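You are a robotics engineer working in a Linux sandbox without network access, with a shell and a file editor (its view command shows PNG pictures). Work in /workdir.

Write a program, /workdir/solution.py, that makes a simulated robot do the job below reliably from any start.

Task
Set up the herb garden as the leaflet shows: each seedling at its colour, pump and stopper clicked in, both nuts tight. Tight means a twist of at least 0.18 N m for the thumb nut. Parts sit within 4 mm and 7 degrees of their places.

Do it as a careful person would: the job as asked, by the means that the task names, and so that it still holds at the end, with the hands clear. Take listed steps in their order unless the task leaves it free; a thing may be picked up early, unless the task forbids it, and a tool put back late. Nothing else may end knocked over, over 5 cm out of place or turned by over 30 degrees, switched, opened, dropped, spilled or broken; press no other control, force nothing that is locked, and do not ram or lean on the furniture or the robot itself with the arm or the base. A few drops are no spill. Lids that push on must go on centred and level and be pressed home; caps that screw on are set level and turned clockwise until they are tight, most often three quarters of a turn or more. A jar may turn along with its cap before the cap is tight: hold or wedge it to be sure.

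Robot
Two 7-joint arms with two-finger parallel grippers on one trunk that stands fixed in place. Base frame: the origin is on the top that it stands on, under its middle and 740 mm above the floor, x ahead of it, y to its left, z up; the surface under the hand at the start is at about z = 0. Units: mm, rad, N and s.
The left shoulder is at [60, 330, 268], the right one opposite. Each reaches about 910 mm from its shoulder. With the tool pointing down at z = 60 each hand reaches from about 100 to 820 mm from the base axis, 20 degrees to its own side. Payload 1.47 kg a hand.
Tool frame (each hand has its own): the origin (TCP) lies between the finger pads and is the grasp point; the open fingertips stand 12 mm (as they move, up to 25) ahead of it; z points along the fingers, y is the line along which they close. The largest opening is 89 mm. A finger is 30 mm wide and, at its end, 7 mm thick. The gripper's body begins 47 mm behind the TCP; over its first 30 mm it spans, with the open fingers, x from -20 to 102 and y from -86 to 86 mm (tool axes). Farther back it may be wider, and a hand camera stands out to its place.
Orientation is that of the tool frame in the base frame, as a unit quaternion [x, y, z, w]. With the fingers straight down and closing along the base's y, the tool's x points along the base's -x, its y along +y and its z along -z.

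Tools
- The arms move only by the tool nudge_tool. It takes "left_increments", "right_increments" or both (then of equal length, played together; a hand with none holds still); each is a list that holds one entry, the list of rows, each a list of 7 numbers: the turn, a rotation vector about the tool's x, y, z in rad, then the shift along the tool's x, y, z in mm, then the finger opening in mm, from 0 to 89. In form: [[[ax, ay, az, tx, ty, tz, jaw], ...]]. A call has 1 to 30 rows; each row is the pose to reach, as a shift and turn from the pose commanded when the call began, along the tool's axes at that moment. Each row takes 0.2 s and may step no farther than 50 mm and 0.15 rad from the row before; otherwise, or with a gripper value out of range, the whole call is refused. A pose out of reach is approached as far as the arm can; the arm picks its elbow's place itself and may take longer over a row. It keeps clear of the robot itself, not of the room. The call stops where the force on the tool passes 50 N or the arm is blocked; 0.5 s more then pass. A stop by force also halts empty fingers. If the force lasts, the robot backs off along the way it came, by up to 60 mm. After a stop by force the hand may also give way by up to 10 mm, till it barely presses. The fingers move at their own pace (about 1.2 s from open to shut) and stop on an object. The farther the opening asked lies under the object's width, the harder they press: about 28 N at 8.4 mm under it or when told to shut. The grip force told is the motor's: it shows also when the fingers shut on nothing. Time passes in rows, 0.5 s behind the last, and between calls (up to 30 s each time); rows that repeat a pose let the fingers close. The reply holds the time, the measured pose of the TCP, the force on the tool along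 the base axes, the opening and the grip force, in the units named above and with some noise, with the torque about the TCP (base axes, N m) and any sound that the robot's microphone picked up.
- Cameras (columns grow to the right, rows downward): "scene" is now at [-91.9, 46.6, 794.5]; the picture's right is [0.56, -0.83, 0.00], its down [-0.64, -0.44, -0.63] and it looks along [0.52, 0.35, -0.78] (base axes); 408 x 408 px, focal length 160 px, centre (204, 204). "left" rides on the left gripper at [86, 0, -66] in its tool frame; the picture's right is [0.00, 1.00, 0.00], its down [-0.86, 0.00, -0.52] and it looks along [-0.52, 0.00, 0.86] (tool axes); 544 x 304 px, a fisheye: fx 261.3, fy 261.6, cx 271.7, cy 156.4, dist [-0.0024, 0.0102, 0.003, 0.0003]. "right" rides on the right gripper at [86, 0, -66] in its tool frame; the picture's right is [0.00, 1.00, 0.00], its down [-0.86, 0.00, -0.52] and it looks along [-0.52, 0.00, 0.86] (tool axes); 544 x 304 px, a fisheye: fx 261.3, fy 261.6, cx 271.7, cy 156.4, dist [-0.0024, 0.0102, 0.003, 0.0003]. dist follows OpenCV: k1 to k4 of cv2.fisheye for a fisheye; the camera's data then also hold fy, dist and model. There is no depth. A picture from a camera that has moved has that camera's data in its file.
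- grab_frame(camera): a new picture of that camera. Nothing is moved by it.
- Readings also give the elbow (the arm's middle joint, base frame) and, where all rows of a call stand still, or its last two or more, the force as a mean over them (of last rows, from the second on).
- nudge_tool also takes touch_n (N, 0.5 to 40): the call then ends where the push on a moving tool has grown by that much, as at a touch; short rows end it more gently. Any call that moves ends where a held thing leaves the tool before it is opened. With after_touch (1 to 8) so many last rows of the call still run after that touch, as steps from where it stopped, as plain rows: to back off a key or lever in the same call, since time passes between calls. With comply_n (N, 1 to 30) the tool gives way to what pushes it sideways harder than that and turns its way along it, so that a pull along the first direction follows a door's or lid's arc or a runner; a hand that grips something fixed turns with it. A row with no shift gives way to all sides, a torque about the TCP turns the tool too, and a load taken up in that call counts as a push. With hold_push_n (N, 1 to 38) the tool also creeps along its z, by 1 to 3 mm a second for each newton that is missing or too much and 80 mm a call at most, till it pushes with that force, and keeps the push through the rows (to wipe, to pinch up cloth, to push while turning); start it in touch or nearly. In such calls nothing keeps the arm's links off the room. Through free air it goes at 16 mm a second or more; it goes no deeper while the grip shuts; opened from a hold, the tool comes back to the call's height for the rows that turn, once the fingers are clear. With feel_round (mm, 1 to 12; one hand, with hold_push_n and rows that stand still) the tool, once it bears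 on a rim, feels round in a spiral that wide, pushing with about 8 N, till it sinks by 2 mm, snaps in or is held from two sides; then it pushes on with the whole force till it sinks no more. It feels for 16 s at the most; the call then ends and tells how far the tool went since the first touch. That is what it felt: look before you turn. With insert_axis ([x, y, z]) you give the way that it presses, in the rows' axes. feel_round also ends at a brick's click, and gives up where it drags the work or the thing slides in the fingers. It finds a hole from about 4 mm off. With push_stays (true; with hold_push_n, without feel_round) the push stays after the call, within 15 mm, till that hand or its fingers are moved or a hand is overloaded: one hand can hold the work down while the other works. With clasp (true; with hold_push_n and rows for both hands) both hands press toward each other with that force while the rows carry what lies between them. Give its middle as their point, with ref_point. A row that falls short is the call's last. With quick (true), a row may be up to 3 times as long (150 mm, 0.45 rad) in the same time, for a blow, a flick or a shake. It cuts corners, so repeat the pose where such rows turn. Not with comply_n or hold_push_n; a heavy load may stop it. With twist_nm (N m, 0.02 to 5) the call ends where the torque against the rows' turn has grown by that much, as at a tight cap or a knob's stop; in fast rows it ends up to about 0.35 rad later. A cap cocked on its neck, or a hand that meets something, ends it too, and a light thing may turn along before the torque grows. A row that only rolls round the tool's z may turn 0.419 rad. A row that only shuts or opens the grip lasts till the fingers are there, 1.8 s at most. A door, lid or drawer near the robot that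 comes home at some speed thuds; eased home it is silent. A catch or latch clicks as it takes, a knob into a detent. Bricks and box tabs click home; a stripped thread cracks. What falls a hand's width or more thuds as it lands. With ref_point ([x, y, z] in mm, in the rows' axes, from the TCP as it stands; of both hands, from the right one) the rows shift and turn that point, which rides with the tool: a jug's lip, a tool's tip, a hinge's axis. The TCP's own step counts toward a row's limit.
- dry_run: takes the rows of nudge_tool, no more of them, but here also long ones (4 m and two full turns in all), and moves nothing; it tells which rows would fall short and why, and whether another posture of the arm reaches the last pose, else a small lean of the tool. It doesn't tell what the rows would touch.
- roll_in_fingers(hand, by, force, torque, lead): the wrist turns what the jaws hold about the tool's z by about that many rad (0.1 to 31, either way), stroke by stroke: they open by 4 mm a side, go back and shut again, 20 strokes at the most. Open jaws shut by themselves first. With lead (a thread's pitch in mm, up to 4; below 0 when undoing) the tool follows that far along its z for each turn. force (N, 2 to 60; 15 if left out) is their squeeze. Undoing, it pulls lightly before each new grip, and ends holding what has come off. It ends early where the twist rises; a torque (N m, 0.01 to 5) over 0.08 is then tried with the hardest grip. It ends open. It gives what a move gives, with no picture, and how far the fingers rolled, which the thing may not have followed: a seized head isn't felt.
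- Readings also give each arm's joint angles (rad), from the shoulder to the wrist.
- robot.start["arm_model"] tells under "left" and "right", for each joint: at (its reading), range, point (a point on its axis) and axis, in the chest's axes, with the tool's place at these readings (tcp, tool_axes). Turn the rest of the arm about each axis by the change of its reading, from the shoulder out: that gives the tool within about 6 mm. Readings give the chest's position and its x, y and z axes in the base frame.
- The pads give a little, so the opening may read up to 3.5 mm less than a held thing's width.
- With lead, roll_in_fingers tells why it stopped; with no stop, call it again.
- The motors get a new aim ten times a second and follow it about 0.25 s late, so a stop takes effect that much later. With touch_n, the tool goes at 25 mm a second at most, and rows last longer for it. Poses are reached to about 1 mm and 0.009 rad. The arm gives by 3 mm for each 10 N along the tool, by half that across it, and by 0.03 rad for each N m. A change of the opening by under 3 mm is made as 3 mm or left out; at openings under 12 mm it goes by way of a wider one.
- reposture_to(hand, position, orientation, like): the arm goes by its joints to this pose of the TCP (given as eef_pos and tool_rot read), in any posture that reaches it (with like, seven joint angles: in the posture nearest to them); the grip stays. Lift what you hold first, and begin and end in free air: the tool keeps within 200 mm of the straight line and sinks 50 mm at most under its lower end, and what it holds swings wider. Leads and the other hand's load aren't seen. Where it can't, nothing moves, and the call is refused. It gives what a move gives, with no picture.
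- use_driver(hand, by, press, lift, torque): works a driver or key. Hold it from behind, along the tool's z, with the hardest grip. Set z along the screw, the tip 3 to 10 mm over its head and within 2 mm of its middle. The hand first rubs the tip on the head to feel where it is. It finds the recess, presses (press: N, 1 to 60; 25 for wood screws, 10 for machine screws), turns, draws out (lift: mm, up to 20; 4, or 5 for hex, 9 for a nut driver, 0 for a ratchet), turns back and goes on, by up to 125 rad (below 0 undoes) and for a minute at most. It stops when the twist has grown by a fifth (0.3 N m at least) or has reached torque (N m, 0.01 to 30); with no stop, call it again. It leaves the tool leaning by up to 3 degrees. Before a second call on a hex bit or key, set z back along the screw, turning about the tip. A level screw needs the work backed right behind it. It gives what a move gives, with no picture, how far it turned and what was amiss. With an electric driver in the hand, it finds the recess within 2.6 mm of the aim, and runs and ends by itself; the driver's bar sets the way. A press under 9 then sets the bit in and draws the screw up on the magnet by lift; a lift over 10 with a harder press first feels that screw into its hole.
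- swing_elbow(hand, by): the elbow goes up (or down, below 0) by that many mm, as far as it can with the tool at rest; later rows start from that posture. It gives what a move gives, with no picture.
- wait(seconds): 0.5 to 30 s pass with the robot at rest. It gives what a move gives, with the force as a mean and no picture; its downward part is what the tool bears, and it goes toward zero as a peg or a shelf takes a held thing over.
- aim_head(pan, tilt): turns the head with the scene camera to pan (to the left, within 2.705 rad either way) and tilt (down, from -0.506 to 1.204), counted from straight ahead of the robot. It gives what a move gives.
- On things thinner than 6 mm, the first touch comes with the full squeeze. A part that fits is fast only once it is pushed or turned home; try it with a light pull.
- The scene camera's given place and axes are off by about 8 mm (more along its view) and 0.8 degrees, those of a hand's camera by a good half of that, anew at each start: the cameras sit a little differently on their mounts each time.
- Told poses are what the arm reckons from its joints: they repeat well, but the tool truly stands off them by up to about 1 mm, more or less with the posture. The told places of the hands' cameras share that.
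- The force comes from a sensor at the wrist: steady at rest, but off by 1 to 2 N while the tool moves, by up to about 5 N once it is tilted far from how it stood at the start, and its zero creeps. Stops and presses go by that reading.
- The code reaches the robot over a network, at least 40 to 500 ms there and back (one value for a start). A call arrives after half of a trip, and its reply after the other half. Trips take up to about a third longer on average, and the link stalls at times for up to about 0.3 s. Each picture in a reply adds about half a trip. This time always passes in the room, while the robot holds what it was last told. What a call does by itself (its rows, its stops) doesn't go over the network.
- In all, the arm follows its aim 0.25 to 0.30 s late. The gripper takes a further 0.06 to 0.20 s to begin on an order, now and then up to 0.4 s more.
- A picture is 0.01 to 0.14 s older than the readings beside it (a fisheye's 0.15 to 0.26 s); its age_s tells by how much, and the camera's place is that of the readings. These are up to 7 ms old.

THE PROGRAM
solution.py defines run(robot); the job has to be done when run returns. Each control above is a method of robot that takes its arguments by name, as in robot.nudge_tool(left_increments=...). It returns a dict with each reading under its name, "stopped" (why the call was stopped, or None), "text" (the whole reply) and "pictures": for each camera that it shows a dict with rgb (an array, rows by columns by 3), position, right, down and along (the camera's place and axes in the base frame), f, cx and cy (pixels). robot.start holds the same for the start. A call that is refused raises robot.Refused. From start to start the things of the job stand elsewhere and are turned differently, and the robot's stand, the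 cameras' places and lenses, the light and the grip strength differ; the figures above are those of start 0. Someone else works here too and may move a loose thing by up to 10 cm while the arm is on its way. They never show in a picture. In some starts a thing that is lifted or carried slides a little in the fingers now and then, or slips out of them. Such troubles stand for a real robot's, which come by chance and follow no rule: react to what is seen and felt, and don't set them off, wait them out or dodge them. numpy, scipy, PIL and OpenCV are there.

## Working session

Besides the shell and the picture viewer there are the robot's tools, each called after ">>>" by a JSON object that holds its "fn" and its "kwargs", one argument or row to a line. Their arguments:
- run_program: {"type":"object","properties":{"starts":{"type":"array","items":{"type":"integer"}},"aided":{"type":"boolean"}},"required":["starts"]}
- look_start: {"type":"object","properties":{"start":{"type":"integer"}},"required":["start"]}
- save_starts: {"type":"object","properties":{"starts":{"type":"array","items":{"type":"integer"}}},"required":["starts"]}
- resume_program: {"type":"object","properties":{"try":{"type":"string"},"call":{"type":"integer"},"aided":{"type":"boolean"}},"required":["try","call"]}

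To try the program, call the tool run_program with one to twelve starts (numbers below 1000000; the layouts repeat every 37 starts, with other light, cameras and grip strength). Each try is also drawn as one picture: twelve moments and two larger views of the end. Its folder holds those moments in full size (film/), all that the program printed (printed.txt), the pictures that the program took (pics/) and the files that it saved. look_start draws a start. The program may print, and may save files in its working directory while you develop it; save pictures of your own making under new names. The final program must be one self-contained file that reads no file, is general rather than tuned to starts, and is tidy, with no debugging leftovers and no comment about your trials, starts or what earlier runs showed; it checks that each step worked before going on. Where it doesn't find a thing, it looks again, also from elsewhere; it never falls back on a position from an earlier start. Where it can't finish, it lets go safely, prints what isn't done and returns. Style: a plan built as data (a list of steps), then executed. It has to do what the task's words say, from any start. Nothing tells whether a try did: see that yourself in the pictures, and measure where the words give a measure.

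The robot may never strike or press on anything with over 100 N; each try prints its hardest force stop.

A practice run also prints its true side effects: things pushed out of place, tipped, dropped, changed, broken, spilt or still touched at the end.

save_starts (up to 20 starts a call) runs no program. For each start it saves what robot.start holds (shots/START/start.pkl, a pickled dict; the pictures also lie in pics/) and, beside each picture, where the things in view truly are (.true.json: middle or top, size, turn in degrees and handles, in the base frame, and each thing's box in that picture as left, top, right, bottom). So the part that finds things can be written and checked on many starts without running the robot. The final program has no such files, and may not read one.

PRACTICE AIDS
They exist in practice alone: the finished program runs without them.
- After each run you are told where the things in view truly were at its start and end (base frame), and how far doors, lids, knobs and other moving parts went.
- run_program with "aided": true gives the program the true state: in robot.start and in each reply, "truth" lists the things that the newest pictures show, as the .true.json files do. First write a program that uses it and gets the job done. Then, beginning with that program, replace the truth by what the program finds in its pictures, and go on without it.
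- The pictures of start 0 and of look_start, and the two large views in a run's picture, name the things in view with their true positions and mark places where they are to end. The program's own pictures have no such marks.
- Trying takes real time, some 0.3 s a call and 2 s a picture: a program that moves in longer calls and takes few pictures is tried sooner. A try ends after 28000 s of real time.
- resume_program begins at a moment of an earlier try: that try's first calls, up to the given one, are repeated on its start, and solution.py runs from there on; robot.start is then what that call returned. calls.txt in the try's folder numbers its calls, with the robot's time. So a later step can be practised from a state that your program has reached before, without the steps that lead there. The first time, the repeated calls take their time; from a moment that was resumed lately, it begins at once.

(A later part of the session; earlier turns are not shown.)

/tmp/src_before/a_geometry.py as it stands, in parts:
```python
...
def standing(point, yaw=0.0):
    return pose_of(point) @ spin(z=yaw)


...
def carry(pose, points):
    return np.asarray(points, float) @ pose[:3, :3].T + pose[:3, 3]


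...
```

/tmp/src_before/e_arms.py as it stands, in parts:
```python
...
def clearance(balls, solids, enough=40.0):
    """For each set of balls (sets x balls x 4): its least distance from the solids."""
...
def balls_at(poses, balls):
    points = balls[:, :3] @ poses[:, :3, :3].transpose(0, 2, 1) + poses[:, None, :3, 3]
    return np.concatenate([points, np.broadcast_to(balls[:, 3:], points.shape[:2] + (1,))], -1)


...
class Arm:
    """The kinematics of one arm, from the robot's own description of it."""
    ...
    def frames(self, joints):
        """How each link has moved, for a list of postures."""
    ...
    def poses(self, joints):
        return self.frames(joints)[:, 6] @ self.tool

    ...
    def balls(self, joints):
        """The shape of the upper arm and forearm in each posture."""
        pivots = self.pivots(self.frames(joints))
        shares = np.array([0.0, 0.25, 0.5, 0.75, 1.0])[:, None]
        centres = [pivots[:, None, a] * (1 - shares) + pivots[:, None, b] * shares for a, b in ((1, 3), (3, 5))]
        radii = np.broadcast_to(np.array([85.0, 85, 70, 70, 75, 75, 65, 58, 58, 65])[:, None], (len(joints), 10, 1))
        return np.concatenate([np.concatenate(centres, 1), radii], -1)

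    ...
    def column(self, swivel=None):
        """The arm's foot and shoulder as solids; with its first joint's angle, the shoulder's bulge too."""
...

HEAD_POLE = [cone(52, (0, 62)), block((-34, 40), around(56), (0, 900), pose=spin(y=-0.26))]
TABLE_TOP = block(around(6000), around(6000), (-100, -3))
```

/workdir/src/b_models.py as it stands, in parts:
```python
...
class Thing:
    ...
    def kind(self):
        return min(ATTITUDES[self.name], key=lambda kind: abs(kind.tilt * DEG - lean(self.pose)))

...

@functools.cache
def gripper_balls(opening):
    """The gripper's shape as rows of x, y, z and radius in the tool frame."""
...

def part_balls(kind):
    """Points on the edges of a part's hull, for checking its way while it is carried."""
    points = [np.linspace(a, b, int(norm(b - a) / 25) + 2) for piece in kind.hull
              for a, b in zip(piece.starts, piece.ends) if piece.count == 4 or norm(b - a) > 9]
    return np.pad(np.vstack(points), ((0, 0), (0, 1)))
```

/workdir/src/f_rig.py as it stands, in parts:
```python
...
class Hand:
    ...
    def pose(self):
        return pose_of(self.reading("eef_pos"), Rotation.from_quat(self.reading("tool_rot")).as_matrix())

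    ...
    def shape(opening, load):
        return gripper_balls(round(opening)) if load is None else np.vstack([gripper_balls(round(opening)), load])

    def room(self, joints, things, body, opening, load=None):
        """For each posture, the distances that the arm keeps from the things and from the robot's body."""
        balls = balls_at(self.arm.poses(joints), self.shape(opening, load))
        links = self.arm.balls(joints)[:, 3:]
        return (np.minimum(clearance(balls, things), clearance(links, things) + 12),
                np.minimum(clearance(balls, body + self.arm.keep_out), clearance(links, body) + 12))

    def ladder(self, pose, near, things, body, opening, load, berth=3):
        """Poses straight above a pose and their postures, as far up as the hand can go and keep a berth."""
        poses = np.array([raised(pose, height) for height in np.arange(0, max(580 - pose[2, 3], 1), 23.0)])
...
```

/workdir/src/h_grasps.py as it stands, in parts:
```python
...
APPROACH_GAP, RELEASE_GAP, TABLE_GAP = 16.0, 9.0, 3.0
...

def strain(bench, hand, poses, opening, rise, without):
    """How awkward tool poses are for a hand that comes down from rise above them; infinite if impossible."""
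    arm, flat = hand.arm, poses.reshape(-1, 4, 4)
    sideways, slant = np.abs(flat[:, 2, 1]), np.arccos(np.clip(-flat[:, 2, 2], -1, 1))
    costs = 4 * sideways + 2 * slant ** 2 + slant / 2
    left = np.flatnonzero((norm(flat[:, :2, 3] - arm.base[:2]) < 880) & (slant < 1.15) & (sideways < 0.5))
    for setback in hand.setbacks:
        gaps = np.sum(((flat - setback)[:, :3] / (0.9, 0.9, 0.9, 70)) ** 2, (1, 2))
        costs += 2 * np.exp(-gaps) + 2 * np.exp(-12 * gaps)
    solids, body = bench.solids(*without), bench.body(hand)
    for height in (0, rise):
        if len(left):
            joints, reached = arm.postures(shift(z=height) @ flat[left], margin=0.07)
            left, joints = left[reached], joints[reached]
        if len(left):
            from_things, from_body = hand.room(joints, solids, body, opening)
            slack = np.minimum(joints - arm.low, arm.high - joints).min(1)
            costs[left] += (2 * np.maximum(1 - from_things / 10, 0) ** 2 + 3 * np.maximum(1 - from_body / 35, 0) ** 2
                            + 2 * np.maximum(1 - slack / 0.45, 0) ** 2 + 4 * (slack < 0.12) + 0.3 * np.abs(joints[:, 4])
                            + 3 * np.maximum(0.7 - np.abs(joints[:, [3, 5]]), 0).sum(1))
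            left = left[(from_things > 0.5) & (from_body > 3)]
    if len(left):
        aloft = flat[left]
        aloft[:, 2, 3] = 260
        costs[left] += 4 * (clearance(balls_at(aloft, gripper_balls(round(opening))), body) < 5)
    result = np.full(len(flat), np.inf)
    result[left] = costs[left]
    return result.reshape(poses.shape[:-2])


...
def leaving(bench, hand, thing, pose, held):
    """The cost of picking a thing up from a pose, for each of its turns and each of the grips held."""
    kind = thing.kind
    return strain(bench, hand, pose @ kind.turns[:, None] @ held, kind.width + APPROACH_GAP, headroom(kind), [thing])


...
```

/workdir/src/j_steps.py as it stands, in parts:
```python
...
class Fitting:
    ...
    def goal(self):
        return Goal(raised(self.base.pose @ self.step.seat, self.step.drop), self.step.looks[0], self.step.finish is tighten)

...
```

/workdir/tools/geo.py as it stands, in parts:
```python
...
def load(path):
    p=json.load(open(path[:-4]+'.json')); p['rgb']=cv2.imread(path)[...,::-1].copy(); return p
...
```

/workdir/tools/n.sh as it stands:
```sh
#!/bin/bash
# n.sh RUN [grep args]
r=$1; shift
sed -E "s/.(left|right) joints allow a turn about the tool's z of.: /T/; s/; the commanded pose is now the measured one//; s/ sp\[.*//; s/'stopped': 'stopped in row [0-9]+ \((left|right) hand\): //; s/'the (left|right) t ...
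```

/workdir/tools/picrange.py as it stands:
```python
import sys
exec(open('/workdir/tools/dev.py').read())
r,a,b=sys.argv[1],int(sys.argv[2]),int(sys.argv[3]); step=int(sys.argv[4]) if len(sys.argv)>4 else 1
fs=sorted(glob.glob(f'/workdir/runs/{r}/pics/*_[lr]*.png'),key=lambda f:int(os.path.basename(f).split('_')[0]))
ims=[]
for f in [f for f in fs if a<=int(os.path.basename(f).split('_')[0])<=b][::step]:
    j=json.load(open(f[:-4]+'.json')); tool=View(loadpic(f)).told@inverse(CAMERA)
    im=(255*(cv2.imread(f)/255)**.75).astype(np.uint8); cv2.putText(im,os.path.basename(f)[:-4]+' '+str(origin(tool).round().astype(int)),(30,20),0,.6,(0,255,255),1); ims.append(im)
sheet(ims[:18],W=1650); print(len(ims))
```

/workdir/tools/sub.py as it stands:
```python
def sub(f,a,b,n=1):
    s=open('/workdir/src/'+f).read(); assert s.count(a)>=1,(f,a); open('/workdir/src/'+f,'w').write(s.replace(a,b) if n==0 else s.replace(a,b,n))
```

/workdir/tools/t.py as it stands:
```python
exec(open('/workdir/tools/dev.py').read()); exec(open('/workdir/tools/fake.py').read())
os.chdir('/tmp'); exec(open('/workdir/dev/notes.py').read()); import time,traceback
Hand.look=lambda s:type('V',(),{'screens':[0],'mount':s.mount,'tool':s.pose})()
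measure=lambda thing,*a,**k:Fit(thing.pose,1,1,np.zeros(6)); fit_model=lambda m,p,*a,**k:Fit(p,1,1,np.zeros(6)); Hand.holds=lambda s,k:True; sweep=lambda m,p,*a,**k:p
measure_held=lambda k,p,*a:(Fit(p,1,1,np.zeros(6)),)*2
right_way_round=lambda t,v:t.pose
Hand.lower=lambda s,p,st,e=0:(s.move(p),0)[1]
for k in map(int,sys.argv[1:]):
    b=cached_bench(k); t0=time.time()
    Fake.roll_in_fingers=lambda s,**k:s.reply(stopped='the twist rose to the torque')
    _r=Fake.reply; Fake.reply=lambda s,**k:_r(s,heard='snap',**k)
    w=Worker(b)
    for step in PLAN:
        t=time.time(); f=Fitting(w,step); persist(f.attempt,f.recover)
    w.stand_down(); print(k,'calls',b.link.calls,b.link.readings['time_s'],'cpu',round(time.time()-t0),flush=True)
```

View /workdir/pics/m.png

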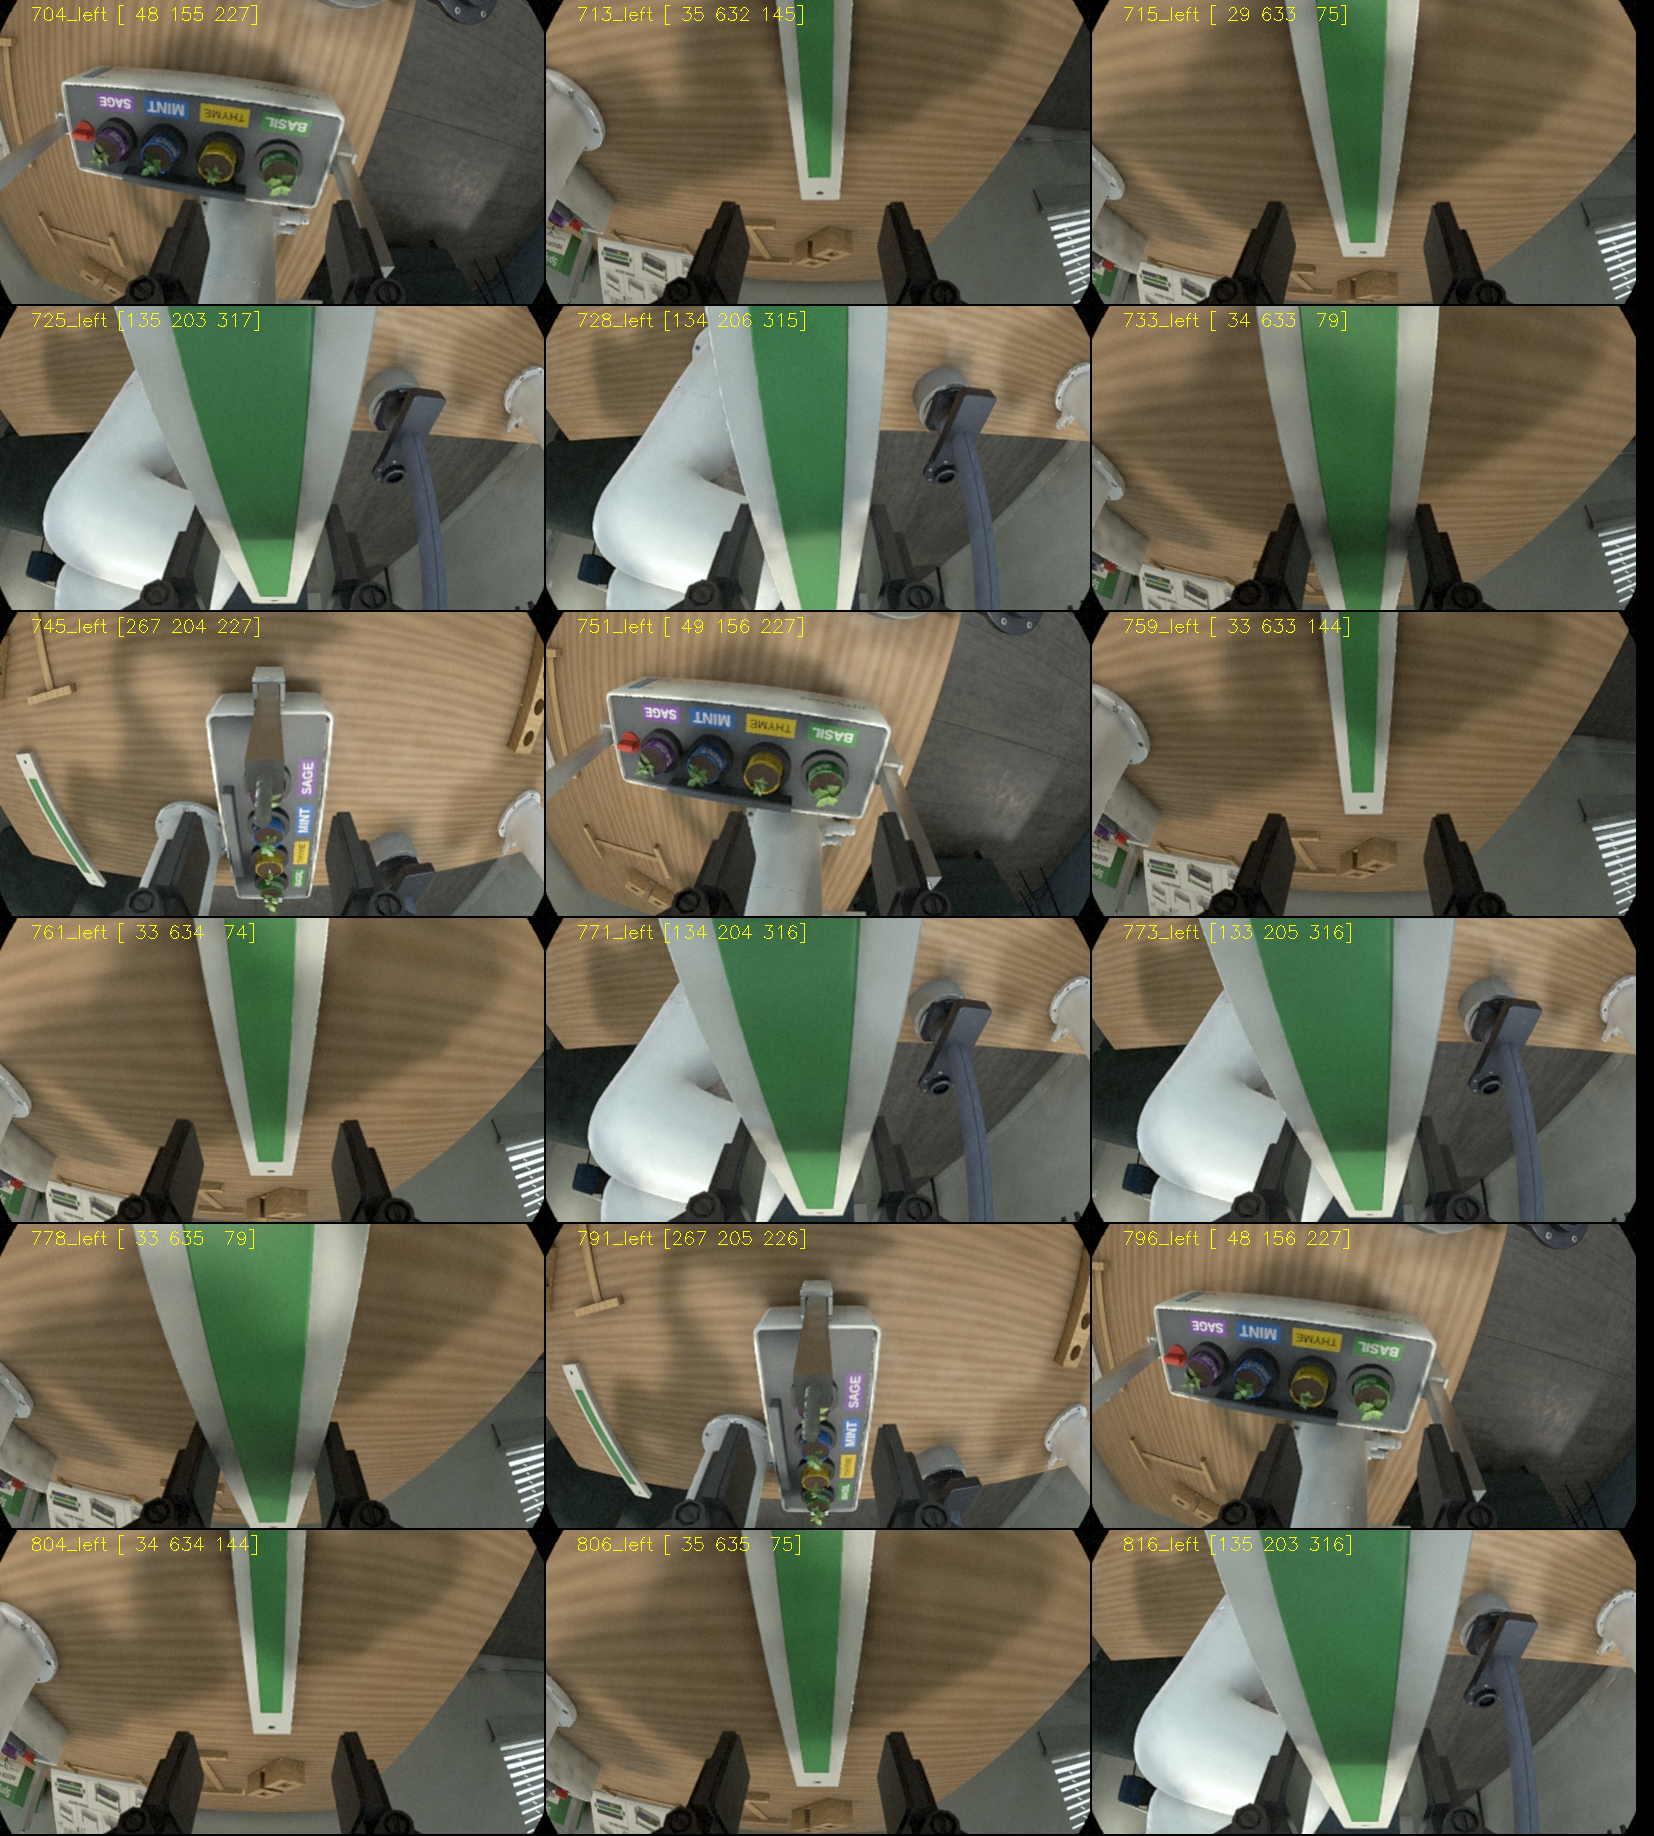

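```bash
cd /workdir; ls -d runs/*start{23,60}; for r in 032_start23 $(ls runs | grep -E '03[0-9]_start60'); do echo == $r; tools/n.sh $r | awk '/STEP lamp/{p=1} /STEP nut/{p=0} p' | grep -E 'pick|TROUBLE|lowered|load|felt' | cut -c1-150 | head -24; done; sed -n 60,100p tools/dev.py | cut -c1-220; cat tools/fake.py | cut -c1-220
```

```text
runs/013_start23
runs/014_start60
runs/015_start23
runs/016_start23
runs/017_start23
runs/027_start23
runs/030_start23
runs/032_start23
== 032_start23
 501   899 pick lamp left c4.4 pitch 30 at [442.6 200.1 9.9]
 529   951 load lamp q0.06 n216 [0.1 -0.2 -0.0][-0.0 -0.1 0.0] T[4.0 -0.7 6.1]t16
 529   951 load lamp q0.65 n191 [4.3 -0.3 7.8][-4.0 -14.9 0.7] T[4.0 -0.7 6.1]t16
 530   952 TROUBLE the left hand met something at [134. 200. 297.]
 531   953 TROUBLE the left hand met something at [134. 200. 298.]
 538   964 load lamp q0.39 n207 [-0.2 -1.0 0.0][0.0 0.7 -0.0] T[1.2 -0.6 -0.3]t2
 538   964 load lamp q0.47 n204 [4.0 -3.0 3.1][-7.7 0.8 0.0] T[1.2 -0.6 -0.3]t2
 539   966 lowered left p[178.1 661.0 51.4] F[0.1 -0.2 -1.2] M[0.02 -0.10 -0.01] w46.0 g26.1 off[-0.5 -0.0 20.2] 
 544   972 load lamp q0.27 n202 [0.0 -0.3 0.0][0.0 0.1 -0.0] T[2.0 -0.1 -1.1]t7
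 544   972 load lamp q0.62 n233 [0.2 -1.0 0.1][-5.3 7.3 -0.1] T[2.0 -0.1 -1.1]t7
 548   980 lowered left p[117.9 663.9 31.9] F[0.1 -0.3 -0.4] M[0.02 -0.22 -0.07] w46.0 g26.2 off[-0.4 1.3 1.6] 
 560   997 pick lamp left c3.6 pitch 20 at [112.0 659.5 0.0]
 580  1033 load lamp q0.20 n219 [-0.5 -0.0 0.0][0.0 1.1 0.0] T[3.3 -0.2 2.3]t11
 580  1033 load lamp q0.28 n225 [-2.4 -1.5 -6.2][-0.7 2.6 0.1] T[3.3 -0.2 2.3]t11
 582  1036 lowered left p[130.9 200.9 289.4] F[0.4 -4.0 -1.1] M[0.01 0.05 0.40] w48.0 g28.0 off[0.2 -1.3 60.7] 
 583  1046 felt left p[133.4 197.7 241.9] F[-0.7 -0.5 -1.5] M[0.05 -0.01 0.07] w47.3 g27.9 off {SANK', T[5.411, -2.618], went: [2.0, -3.1, -46.8], 'st
 584  1047 lowered left p[133.5 197.7 241.7] F[-0.3 0.1 -1.4] M[0.07 -0.01 0.05] w47.3 g27.6 off[0.1 0.0 13.0] 
 585  1064 felt left p[128.1 199.0 236.2] F[0.5 -0.7 -1.8] M[0.06 0.00 0.00] w46.0 g27.5 off {SANK', T[5.411, -1.92], went: [-6.0, 1.8, -5.5], 'stoppe
 586  1065 lowered left p[128.3 198.8 236.2] F[0.1 -0.5 -0.6] M[0.05 -0.05 -0.03] w46.0 g27.9 off[0.2 -0.2 7.5] 
 597  1080 TROUBLE the lamp is not where it was
 608  1094 pick lamp right c2.5 pitch 10 at [123.1 197.3 209.0]
 636  1144 load lamp q0.62 n153 [0.2 -0.1 0.2][0.0 -0.4 0.0] T[1.9 0.9 -2.1]t2
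 636  1144 load lamp q0.74 n162 [-2.0 -0.2 -1.4][-0.1 -0.1 0.0] T[1.9 0.9 -2.1]t2
 642  1157 lowered right p[152.2 200.1 227.4] F[0.2 0.3 -1.4] M[-0.03 -0.18 0.00] w46.0 g25.9 off[-0.1 0.5 2.8] 
                if b=='pump' and t['tilt']>45: P=P@spin(y=-np.pi/2)
                out.append((b,P@shift(z=-h/2),t))
    return out
def tri(*obs):
    A=np.zeros((3,3));b=np.zeros(3)
    for v,p in obs:
        r=v.rays(np.array(p,float)); M=np.eye(3)-np.outer(r,r); A+=M; b+=M@origin(v.pose)
    return np.linalg.solve(A,b)
def wallof(log):
    st=log[0][2]; p=st['pictures']; link=type('L',(),{})(); link.readings=dict(st)
    sc=View(p['scene'],gains=white_balance(p['scene']))
    return find_wall([sc]+[Hand(link,s).view(p[s]) for s in('left','right')]), sc.onto(sc.centre,0.)
def runviews(run):
    import base64
    log=loadlog(run); V=logviews(log); k=int(run.split('start')[1])
    f=[c for c in sorted(glob.glob(f'/workdir/runs/*_start{k}/cache.txt')) if c.split('/')[-2]<=run]
    if f:
        poses,mounts,spots=pickle.loads(base64.b64decode(list(eval('{'+open(f[-1]).read()+'}').values())[0]))
        for v in V: v.mount[:]=mounts[v.side=='right']
    return log,{v.call:v for v in V}
def crop(v,point,r=50,scale=3,gamma=.75):
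    c=np.int32(v.project(np.array(point,float))); im=np.pad(show(v,gamma),((r,r),(r,r),(0,0))); c=np.clip(c,0,v.size-1)
    return cv2.resize(im[c[1]:c[1]+2*r,c[0]:c[0]+2*r],None,fx=scale,fy=scale,interpolation=cv2.INTER_CUBIC)
def cached_bench(k):
    import base64
    exec(open('/workdir/tools/fake.py').read(),globals())
    f=sorted(glob.glob(f'/workdir/runs/*_start{k}/cache.txt'))[-1]
    poses,mounts,spots=pickle.loads(base64.b64decode(list(eval('{'+open(f).read()+'}').values())[0]))[:3]
    b=Bench(Fake(k%37)); b.spots=spots.astype(float)
    for t,p in zip(b.things,poses): t.pose=p
    b.fence()
    return b
def loadsurvey(run):
    n,log=pickle.load(open(f'/workdir/surveys/{run}.pkl','rb'))
    for _,kw,r in log:
        for p in r['pictures'].values(): p['rgb']=cv2.imdecode(np.frombuffer(p['rgb'],np.uint8),1)
    V=logviews(log); return log,V[:n],V[n:]
# kinematic stand-in for the robot, for checking plans without the simulator
class Fake:
    class Refused(Exception): pass
    def __init__(s,k):
        s.start=pickle.load(open(f'/workdir/shots/{k}/start.pkl','rb')); s.st={a:b for a,b in s.start.items()}; s.arm={h:Arm(s.start,h) for h in('left','right')}; s.rows=0
    def reply(s,**kw): return {**s.st,'stopped':None,'text':'',**kw}
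    def nudge_tool(s,**kw):
        for h in s.arm:
            if h+'_increments' not in kw: continue
            rows=np.array(kw[h+'_increments'][0]); assert 1<=len(rows)<=30,len(rows)
            P=pose_of(s.st[h+'_eef_pos'],Rotation.from_quat(s.st[h+'_tool_rot']).as_matrix()); prev=P; q=np.array(s.st[h+'_joint angles'])
            for r in rows:
                N=displaced(P,np.r_[r[3:6],r[:3]]); assert norm(origin(N)-origin(prev))<50 and norm(turn_between(prev,N))<.15; prev=N
                q[0]+=q[2]*.1; q[2]*=.9
                q=s.arm[h].postures([N],q)[0][0]
            s.st.update({h+'_eef_pos':origin(N),h+'_tool_rot':Rotation.from_matrix(N[:3,:3]).as_quat(),h+'_joint angles':q,h+'_gripper_width':rows[-1,6]}); s.st['time_s']=round(s.st['time_s']+.2*len(rows)+.6,1)
        return s.reply()
    def grab_frame(s,camera): return s.reply()
    def swing_elbow(s,hand,by): return s.reply()
    def reposture_to(s,hand,position,orientation,like):
        s.st.update({hand+'_eef_pos':position,hand+'_tool_rot':orientation,hand+'_joint angles':like}); s.st['time_s']+=2; return s.reply()
```

```bash
cd /workdir; python3 tools/picrange.py 038_start1022 890 945; cp pics/m.png pics/m1.png;  ls runs/038_start1019/pics/*.png | sed 's/.*\///; s/.png//' | sort -n | tr '\n' ' ' | tail -c 900
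```

```text
9
ht 405_right 407_right 418_right 422_right 424_right 433_right 435_right 445_right 449_right 452_right 459_right 461_right 471_right 475_right 478_right 499_left 501_left 509_left 512_left 529_right 532_right 535_right 555_left 557_left 566_left 580_left 583_left 586_left 604_right 607_right 610_right 630_left 632_left 655_right 657_right 663_right 665_right 688_left 690_left 714_right 716_right 740_left 742_left 765_right 767_right 775_right 780_right 785_right 812_left 814_left 822_left 825_left 842_right 845_right 848_right 868_left 870_left 877_left 879_left 888_left 893_left 895_left 902_left 904_left 918_left 923_left 925_left 936_left 938_left 951_left 968_right 971_right 975_right 977_right 986_right 988_right 999_right 1002_right 1005_right 1025_left 1027_left 1036_left 1038_left 1049_left 1051_left 1060_left 1065_left 1067_left 1075_left 1077_left 1087_left 1089_left 1098_left 
```

```bash
cd /workdir; cat > /tmp/a.py <<'EOF'
exec(open('/workdir/tools/dev.py').read())
log=pickle.load(open('/workdir/runs/032_start23/log.pkl','rb'))
st=log[0][2]; arm=Arm(st,'left'); print(arm.base,arm.sense)
R=dict(st)
for i,(n,kw,r) in enumerate(log):
    R.update(r)
    if i in (526,527,528,529,530,531,578,579,581,582,583):
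        q=np.array(R['left_joint angles']); p=np.array(R['left_eef_pos'])
        c=carry(standing(arm.base,arm.sense*q[0]),(-15,arm.sense*65,0))
        print(i,n,p,q,'bulge',c[:2],'gap',round(c[1]-82-p[1]-23,1),R['left_contact_force'],R['left_moment'])
EOF
python3 /tmp/a.py
```

```text
[ 59.9 330.    0. ] -1.0
526 reposture_to [320.4 180.9 360.1] [ 0.53 -0.59 -0.01  2.19 -0.01  1.54  0.63] bulge [ 14.   281.59] gap -4.3 [0.0, -0.2, -1.6] [0.03, 0.01, -0.01]
527 reposture_to [132.5 203.  382.4] [ 0.51 -0.78  0.01  2.24  0.3   2.12  0.62] bulge [ 15.18 280.5 ] gap -27.5 [0.0, -0.4, -1.9] [0.04, -0.02, -0.04]
528 nudge_tool [135.3 200.6 297.3] [ 0.48 -0.84  0.04  2.52  0.3   1.91  0.56] bulge [ 16.33 279.49] gap -26.1 [2.1, -7.6, 15.9] [0.17, 0.08, 0.54]
529 grab_frame [135.3 200.6 297.3] [ 0.48 -0.84  0.04  2.52  0.3   1.91  0.56] bulge [ 16.33 279.49] gap -26.1 [2.1, -7.6, 15.9] [0.17, 0.08, 0.54]
530 nudge_tool [134.5 200.1 297.4] [ 0.48 -0.87  0.04  2.53  0.3   1.9   0.57] bulge [ 16.68 279.19] gap -25.9 [-1.1, -2.8, 2.1] [0.07, -0.01, 0.29]
531 nudge_tool [134.2 199.6 297.9] [ 0.47 -0.9   0.04  2.54  0.31  1.9   0.57] bulge [ 17.04 278.88] gap -25.7 [-1.2, -2.6, 1.9] [0.02, 0.01, 0.35]
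578 reposture_to [132.1 200.6 313.4] [ 0.64 -0.98  0.01  2.52  0.24  1.87  0.71] bulge [  9.09 286.77] gap -18.8 [4.5, -7.7, -1.1] [-0.2, -0.08, 0.79]
579 nudge_tool [131.1 201.  289.4] [ 0.64 -0.99  0.01  2.59  0.24  1.82  0.69] bulge [  9.27 286.57] gap -19.4 [4.8, -13.7, -0.1] [-0.06, 0.09, 1.45]
581 nudge_tool [130.8 201.3 289.4] [ 0.64 -0.99  0.01  2.59  0.23  1.82  0.68] bulge [  9.01 286.87] gap -19.4 [6.2, -15.1, -0.4] [-0.08, 0.1, 1.59]
582 nudge_tool [130.9 200.9 289.4] [ 0.63 -0.99  0.01  2.59  0.24  1.82  0.69] bulge [  9.31 286.52] gap -19.4 [0.4, -4.0, -1.1] [0.01, 0.05, 0.4]
583 nudge_tool [133.4 197.7 241.9] [ 0.65 -1.01  0.07  2.72  0.23  1.69  0.64] bulge [  8.79 287.13] gap -15.6 [-0.7, -0.5, -1.5] [0.05, -0.01, 0.07]
```

```bash
cd /workdir; python3 tools/picrange.py 038_start1019 650 830
```

```text
19
```

View /workdir/pics/m.png

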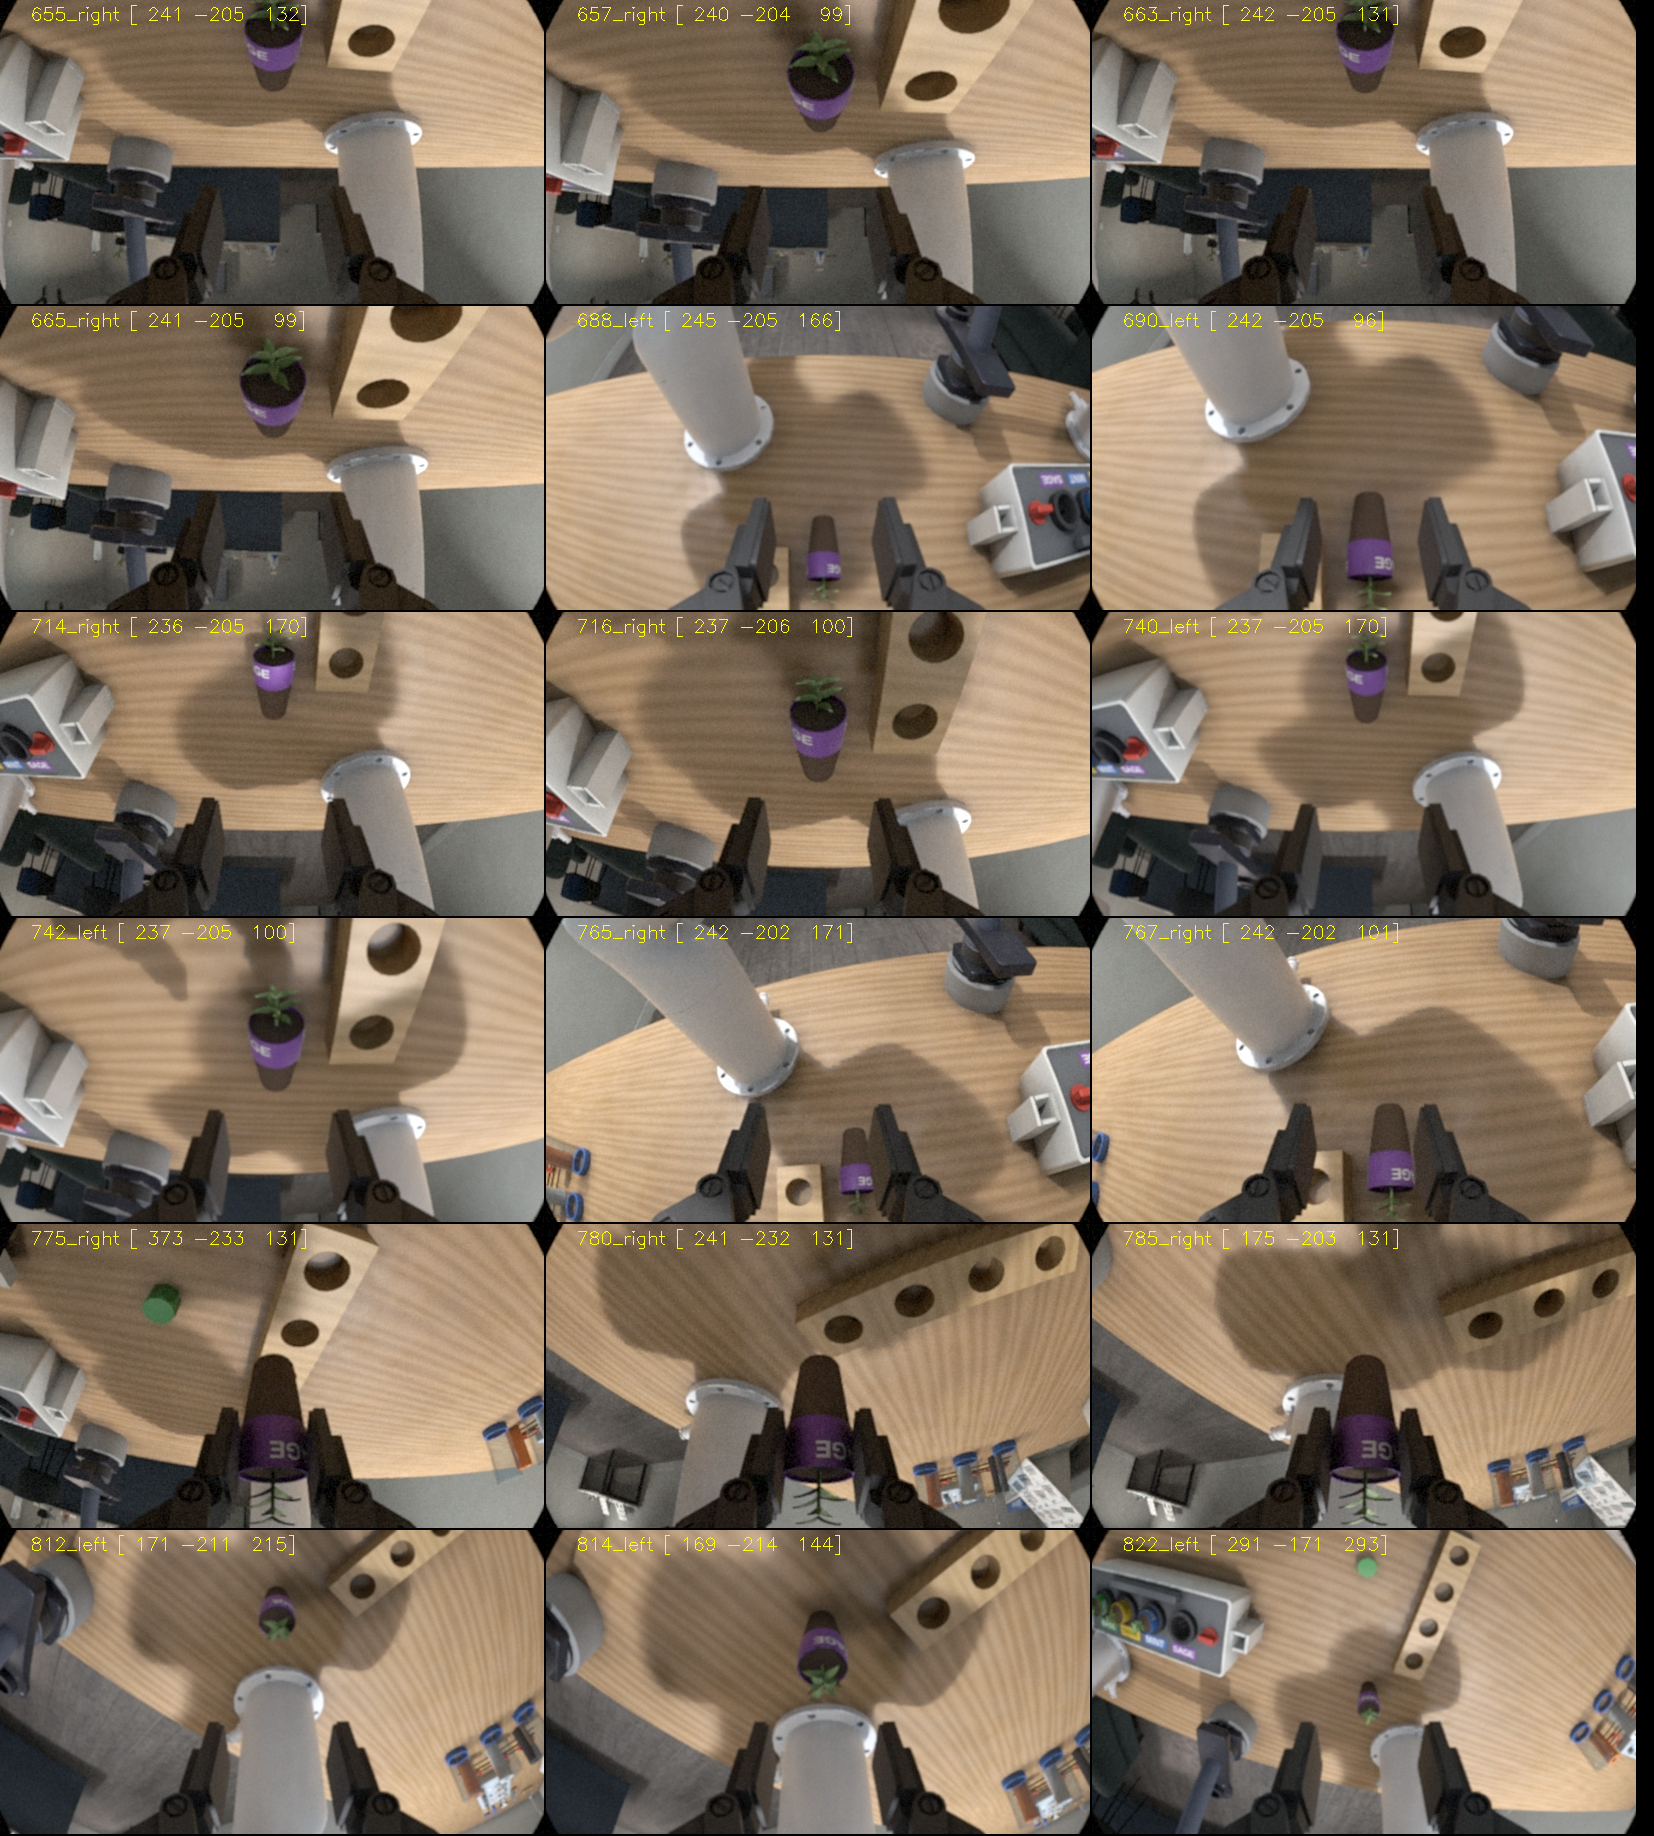

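```bash
cd /workdir; cp -r src /workdir/old_caches/src_035; cat > /tmp/e.py <<'EOF'
import sys; sys.path.insert(0,'/workdir/tools')
from sub import sub
sub('e_arms.py','''    points = balls[:, :3] @ poses[:, :3, :3].transpose(0, 2, 1) + poses[:, None, :3, 3]
    return np.concatenate([points, np.broadcast_to(balls[:, 3:], points.shape[:2] + (1,))], -1)
''','''    points = balls[..., :3] @ poses[:, :3, :3].transpose(0, 2, 1) + poses[:, None, :3, 3]
    return np.concatenate([points, np.broadcast_to(balls[..., 3:], points.shape[:2] + (1,))], -1)
''')
sub('e_arms.py','''

HEAD_POLE =''','''
    def shoulder_room(self, joints, balls):
        """For each posture, how far the balls of a load keep from the bulge of this arm's own shoulder."""
        return clearance(balls_at(np.linalg.inv(self.frames(joints)[:, 0]), balls), self.column(0.0)[-1:]) + 5


HEAD_POLE =''')
sub('f_rig.py','''        links = self.arm.balls(joints)[:, 3:]
        return (np.minimum(clearance(balls, things), clearance(links, things) + 12),
                np.minimum(clearance(balls, body + self.arm.keep_out), clearance(links, body) + 12))
''','''        links = self.arm.balls(joints)[:, 3:]
        from_body = np.minimum(clearance(balls, body + self.arm.keep_out), clearance(links, body) + 12)
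        if load is not None:
            from_body = np.minimum(from_body, self.arm.shoulder_room(joints, balls[:, -len(load):]))
        return np.minimum(clearance(balls, things), clearance(links, things) + 12), from_body
''')
sub('h_grasps.py','''def strain(bench, hand, poses, opening, rise, without):
    """How awkward tool poses are for a hand that comes down from rise above them; infinite if impossible."""
''','''def strain(bench, hand, poses, opening, rise, without, load=None):
    """How awkward tool poses are for a hand that comes down from rise above them; infinite if impossible.

    load holds the balls of what the hand brings along, where it is to end.
    """
''')
sub('h_grasps.py','''            from_things, from_body = hand.room(joints, solids, body, opening)
''','''            from_things, from_body = hand.room(joints, solids, body, opening)
            if load is not None:
                from_body = np.minimum(from_body, arm.shoulder_room(joints, load + (0, 0, height, 0)))
''')
sub('h_grasps.py','''    kind = thing.kind
    costs = strain(bench, hand, goal.pose @ kind.turns[:, None] @ held, kind.width + RELEASE_GAP, goal.rise, [thing])
''','''    kind, load = thing.kind, balls_at(goal.pose[None], part_balls(thing.kind))
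    costs = strain(bench, hand, goal.pose @ kind.turns[:, None] @ held, kind.width + RELEASE_GAP, goal.rise, [thing], load)
''')
sub('b_models.py','''def part_balls(kind):''','''@functools.cache
def part_balls(kind):''')
EOF
python3 /tmp/e.py; python3 tools/t.py 23 2>&1 | tail -3; grep -E "pick|TROUBLE" /tmp/notes.txt | tail -8; ls surveys | tr '\n' ' '; cat tools/ortho.py | cut -c1-200; cat tools/evsurvey.py | cut -c1-200
```

```text
23 calls 10 887.4 cpu 44
 288   530 pick sage right c0.9 pitch 0 at [454.2 -262.6 2.3]
 306   564 pick post left c0.7 pitch 0 at [404.5 619.5 6.0]
 336   621 pick post left c0.0 pitch 0 at [351.5 654.9 6.0]
 380   704 pick lamp right c4.3 pitch 12 at [442.6 200.1 9.9]
 399   739 pick nut left c0.1 pitch 0 at [490.6 -90.3 0.0]
 433   801 pick nut left c0.1 pitch 0 at [295.0 204.6 216.0]
 441   816 pick nut left c0.3 pitch 0 at [471.9 -37.7 0.0]
 462   854 pick nut left c0.3 pitch 0 at [-33.0 202.9 216.0]
014_start37.pkl 014_start51.pkl 014_start57.pkl 014_start64.pkl 014_start71.pkl 015_start23.pkl 015_start6.pkl 016_start2.pkl 016_start23.pkl 016_start3.pkl 016_start6.pkl 018_start10.pkl 018_start15.pkl 018_start18.pkl 018_start6.pkl 021_start1.pkl 021_start3.pkl 021_start5.pkl first_021_start3.pk first_021_start5.pk first_022_start1.pk first_022_start18.pk first_022_start6.pk first_024_start11.pk first_024_start13.pk first_024_start8.pk first_026_start0.pk first_026_start17.pk first_026_start2.pk first_027_start21.pk first_027_start23.pk first_029_start25.pk first_029_start27.pk first_029_start29.pk first_030_start31.pk first_030_start33.pk first_032_start34.pk first_032_start36.pk first_033_start41.pk first_033_start45.pk first_033_start46.pk first_033_start50.pk first_033_start80.pk known_10_018.pk known_15_018.pk known_18_018.pk known_1_021.pk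 known_23_015.pk known_23_016.pk known_2_016.pk known_37_014.pk known_3_016.pk known_3_021.pk known_51_014.pk known_57_014.pk known_5_021.pk known_64_014.pk known_6_015.pk known_6_016.pk known_6_018.pk known_71_014.pk loads.pk exec(open('/workdir/tools/dev.py').read()); exec(open('/workdir/tools/fake.py').read()); import base64
def firstviews(run,n=9):
    dst=f'/workdir/surveys/first_{run}.pk'
    if not os.path.exists(dst):
        log=pickle.load(open(f'/workdir/runs/{run}/log.pkl','rb')); idx=[i for i,l in enumerate(log) if l[0]=='grab_frame']
        pickle.dump(log[:idx[8]+1],open(dst,'wb'))
    log=pickle.load(open(dst,'rb'))
    for _,kw,r in log:
        for p in r['pictures'].values(): p['rgb']=cv2.imdecode(np.frombuffer(p['rgb'],np.uint8),1)
    k=int(run.split('start')[1]); f=Fake(k%37); f.start=log[0][2]; b=Bench(f)
    poses,mounts,spots=pickle.loads(base64.b64decode(list(eval('{'+open(f'/workdir/runs/{run}/cache.txt').read()+'}').values())[0]))[:3]
    for t,p in zip(b.things,poses): t.pose=p
    b.spots=spots.astype(float); b.fence()
    return b,logviews(log)[:n],log
RUNS={}
for c in sorted(glob.glob('/workdir/runs/0[23]*/cache.txt')):
    run=c.split('/')[-2]
    if os.path.exists(f'/workdir/runs/{run}/log.pkl'): RUNS[int(run.split('start')[1])%37]=run
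if __name__=='__main__':
    ims=[]
    for k in map(int,sys.argv[1:]):
        if k not in RUNS: continue
        b,V,log=firstviews(RUNS[k]); p=log[0][2]['pictures']
        V+=[b.hands[i].view(p[s]) for i,s in enumerate(('left','right'))]+[View(p['scene'],gains=white_balance(p['scene']))]
        G=level_grid(b.wall,(-900,0),(b.middle-1400,b.middle+950),4.0); acc=0; W=1e-9
        for v in V:
            px=v.project(G); w=(v.holds(px)*(v.tones[v.indices(px)]>=0)*(450/norm(G-origin(v.pose)))**8)[...,None]; acc=acc+w*v.sample(px); W=W+w
        im=np.ascontiguousarray((255*(np.clip(acc/W,0,255)/255)**.75).astype(np.uint8)[::-1,::-1,::-1])
        for t in b.things:
            q=carry(inverse(b.wall),t.middle); cv2.circle(im,(int((b.middle+950-q[1])/4),int(-q[0]/4)),2,(0,255,255),-1)
        for h in b.hands:
            q=carry(inverse(b.wall),h.arm.base); cv2.circle(im,(int((b.middle+950-q[1])/4),int(-q[0]/4)),15,(0,0,255),1)
        cv2.putText(im,str(k),(5,20),0,.7,(255,255,255),2); ims.append(im)
    sheet(ims)
exec(open('/workdir/tools/dev.py').read()); exec(open('/workdir/tools/fake.py').read()); cv2.setNumThreads(1)
part=int(sys.argv[1]); out=[]
# first survey pictures of every fresh run
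for c in sorted(glob.glob('/workdir/runs/0[23]*/cache.txt'))[part::2]:
    run=c.split('/')[-2]; k=int(run.split('start')[1]); dst=f'/workdir/surveys/first_{run}.pk'
    if not os.path.exists(dst):
        log=pickle.load(open(f'/workdir/runs/{run}/log.pkl','rb')); idx=[i for i,l in enumerate(log) if l[0]=='grab_frame']
        pickle.dump(log[:idx[8]+1],open(dst,'wb'))
    log=pickle.load(open(dst,'rb'))
    for _,kw,r in log:
        for p in r['pictures'].values(): p['rgb']=cv2.imdecode(np.frombuffer(p['rgb'],np.uint8),1)
    V=logviews(log)[:6]; f=Fake(k%37); f.start=log[0][2]; b=Bench(f)
    T={}
    for _,kw,r in log:
        for t in r.get('truth',[]): T[t['name'],tuple(np.round(t['centre'],-1))]=t
    T=[(b_,np.array(t['centre'])) for t in T.values() for a,b_ in NAMES.items() if a in t['name']]+[(n,carry(P,(0,0,KINDS[n].height/2))) for n,P,_ in truths(k)]
    ch=Chart(V,b.wall,*b.area,4.0); sc=search(ch,b.things,b.fixed,lambda p:1/(1+(abs(carry(inverse(b.wall),p)[1]-b.middle-100)/700)**4),False)
    for t,s in sc.items():
        if t.name in BY_THE_WALL: continue
        d=min([norm((c-t.middle)[:2]) for n,c in T if n==t.name]+[999])
        out.append((run,t.name,float(s),measure(t,V,6).quality,d))
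    P=[c for n,c in T if n=='post']
    print(run,len(sc),'posts apart',max([norm(a-c) for a in P for c in P]+[0]).__round__(),[(n,round(s,2),round(float(q),2),round(d)) for r,n,s,q,d in out if r==run and (d>12 or q<0.42)],flush=True)
pickle.dump(out,open(f'/tmp/sv{part}.pk','wb'))
```

```bash
cd /workdir; ls; cmp solution.py tools/solution_035.py && echo same; wc -l solution.py; diff -rq src old_caches/src_035; ls tries 2>/dev/null | tail -30
```

```text
__pycache__
dev
old_caches
pics
runs
shots
solution.py
src
start0
surveys
tools
same
2291 solution.py
Files src/b_models.py and old_caches/src_035/b_models.py differ
Files src/e_arms.py and old_caches/src_035/e_arms.py differ
Files src/f_rig.py and old_caches/src_035/f_rig.py differ
Files src/h_grasps.py and old_caches/src_035/h_grasps.py differ
```

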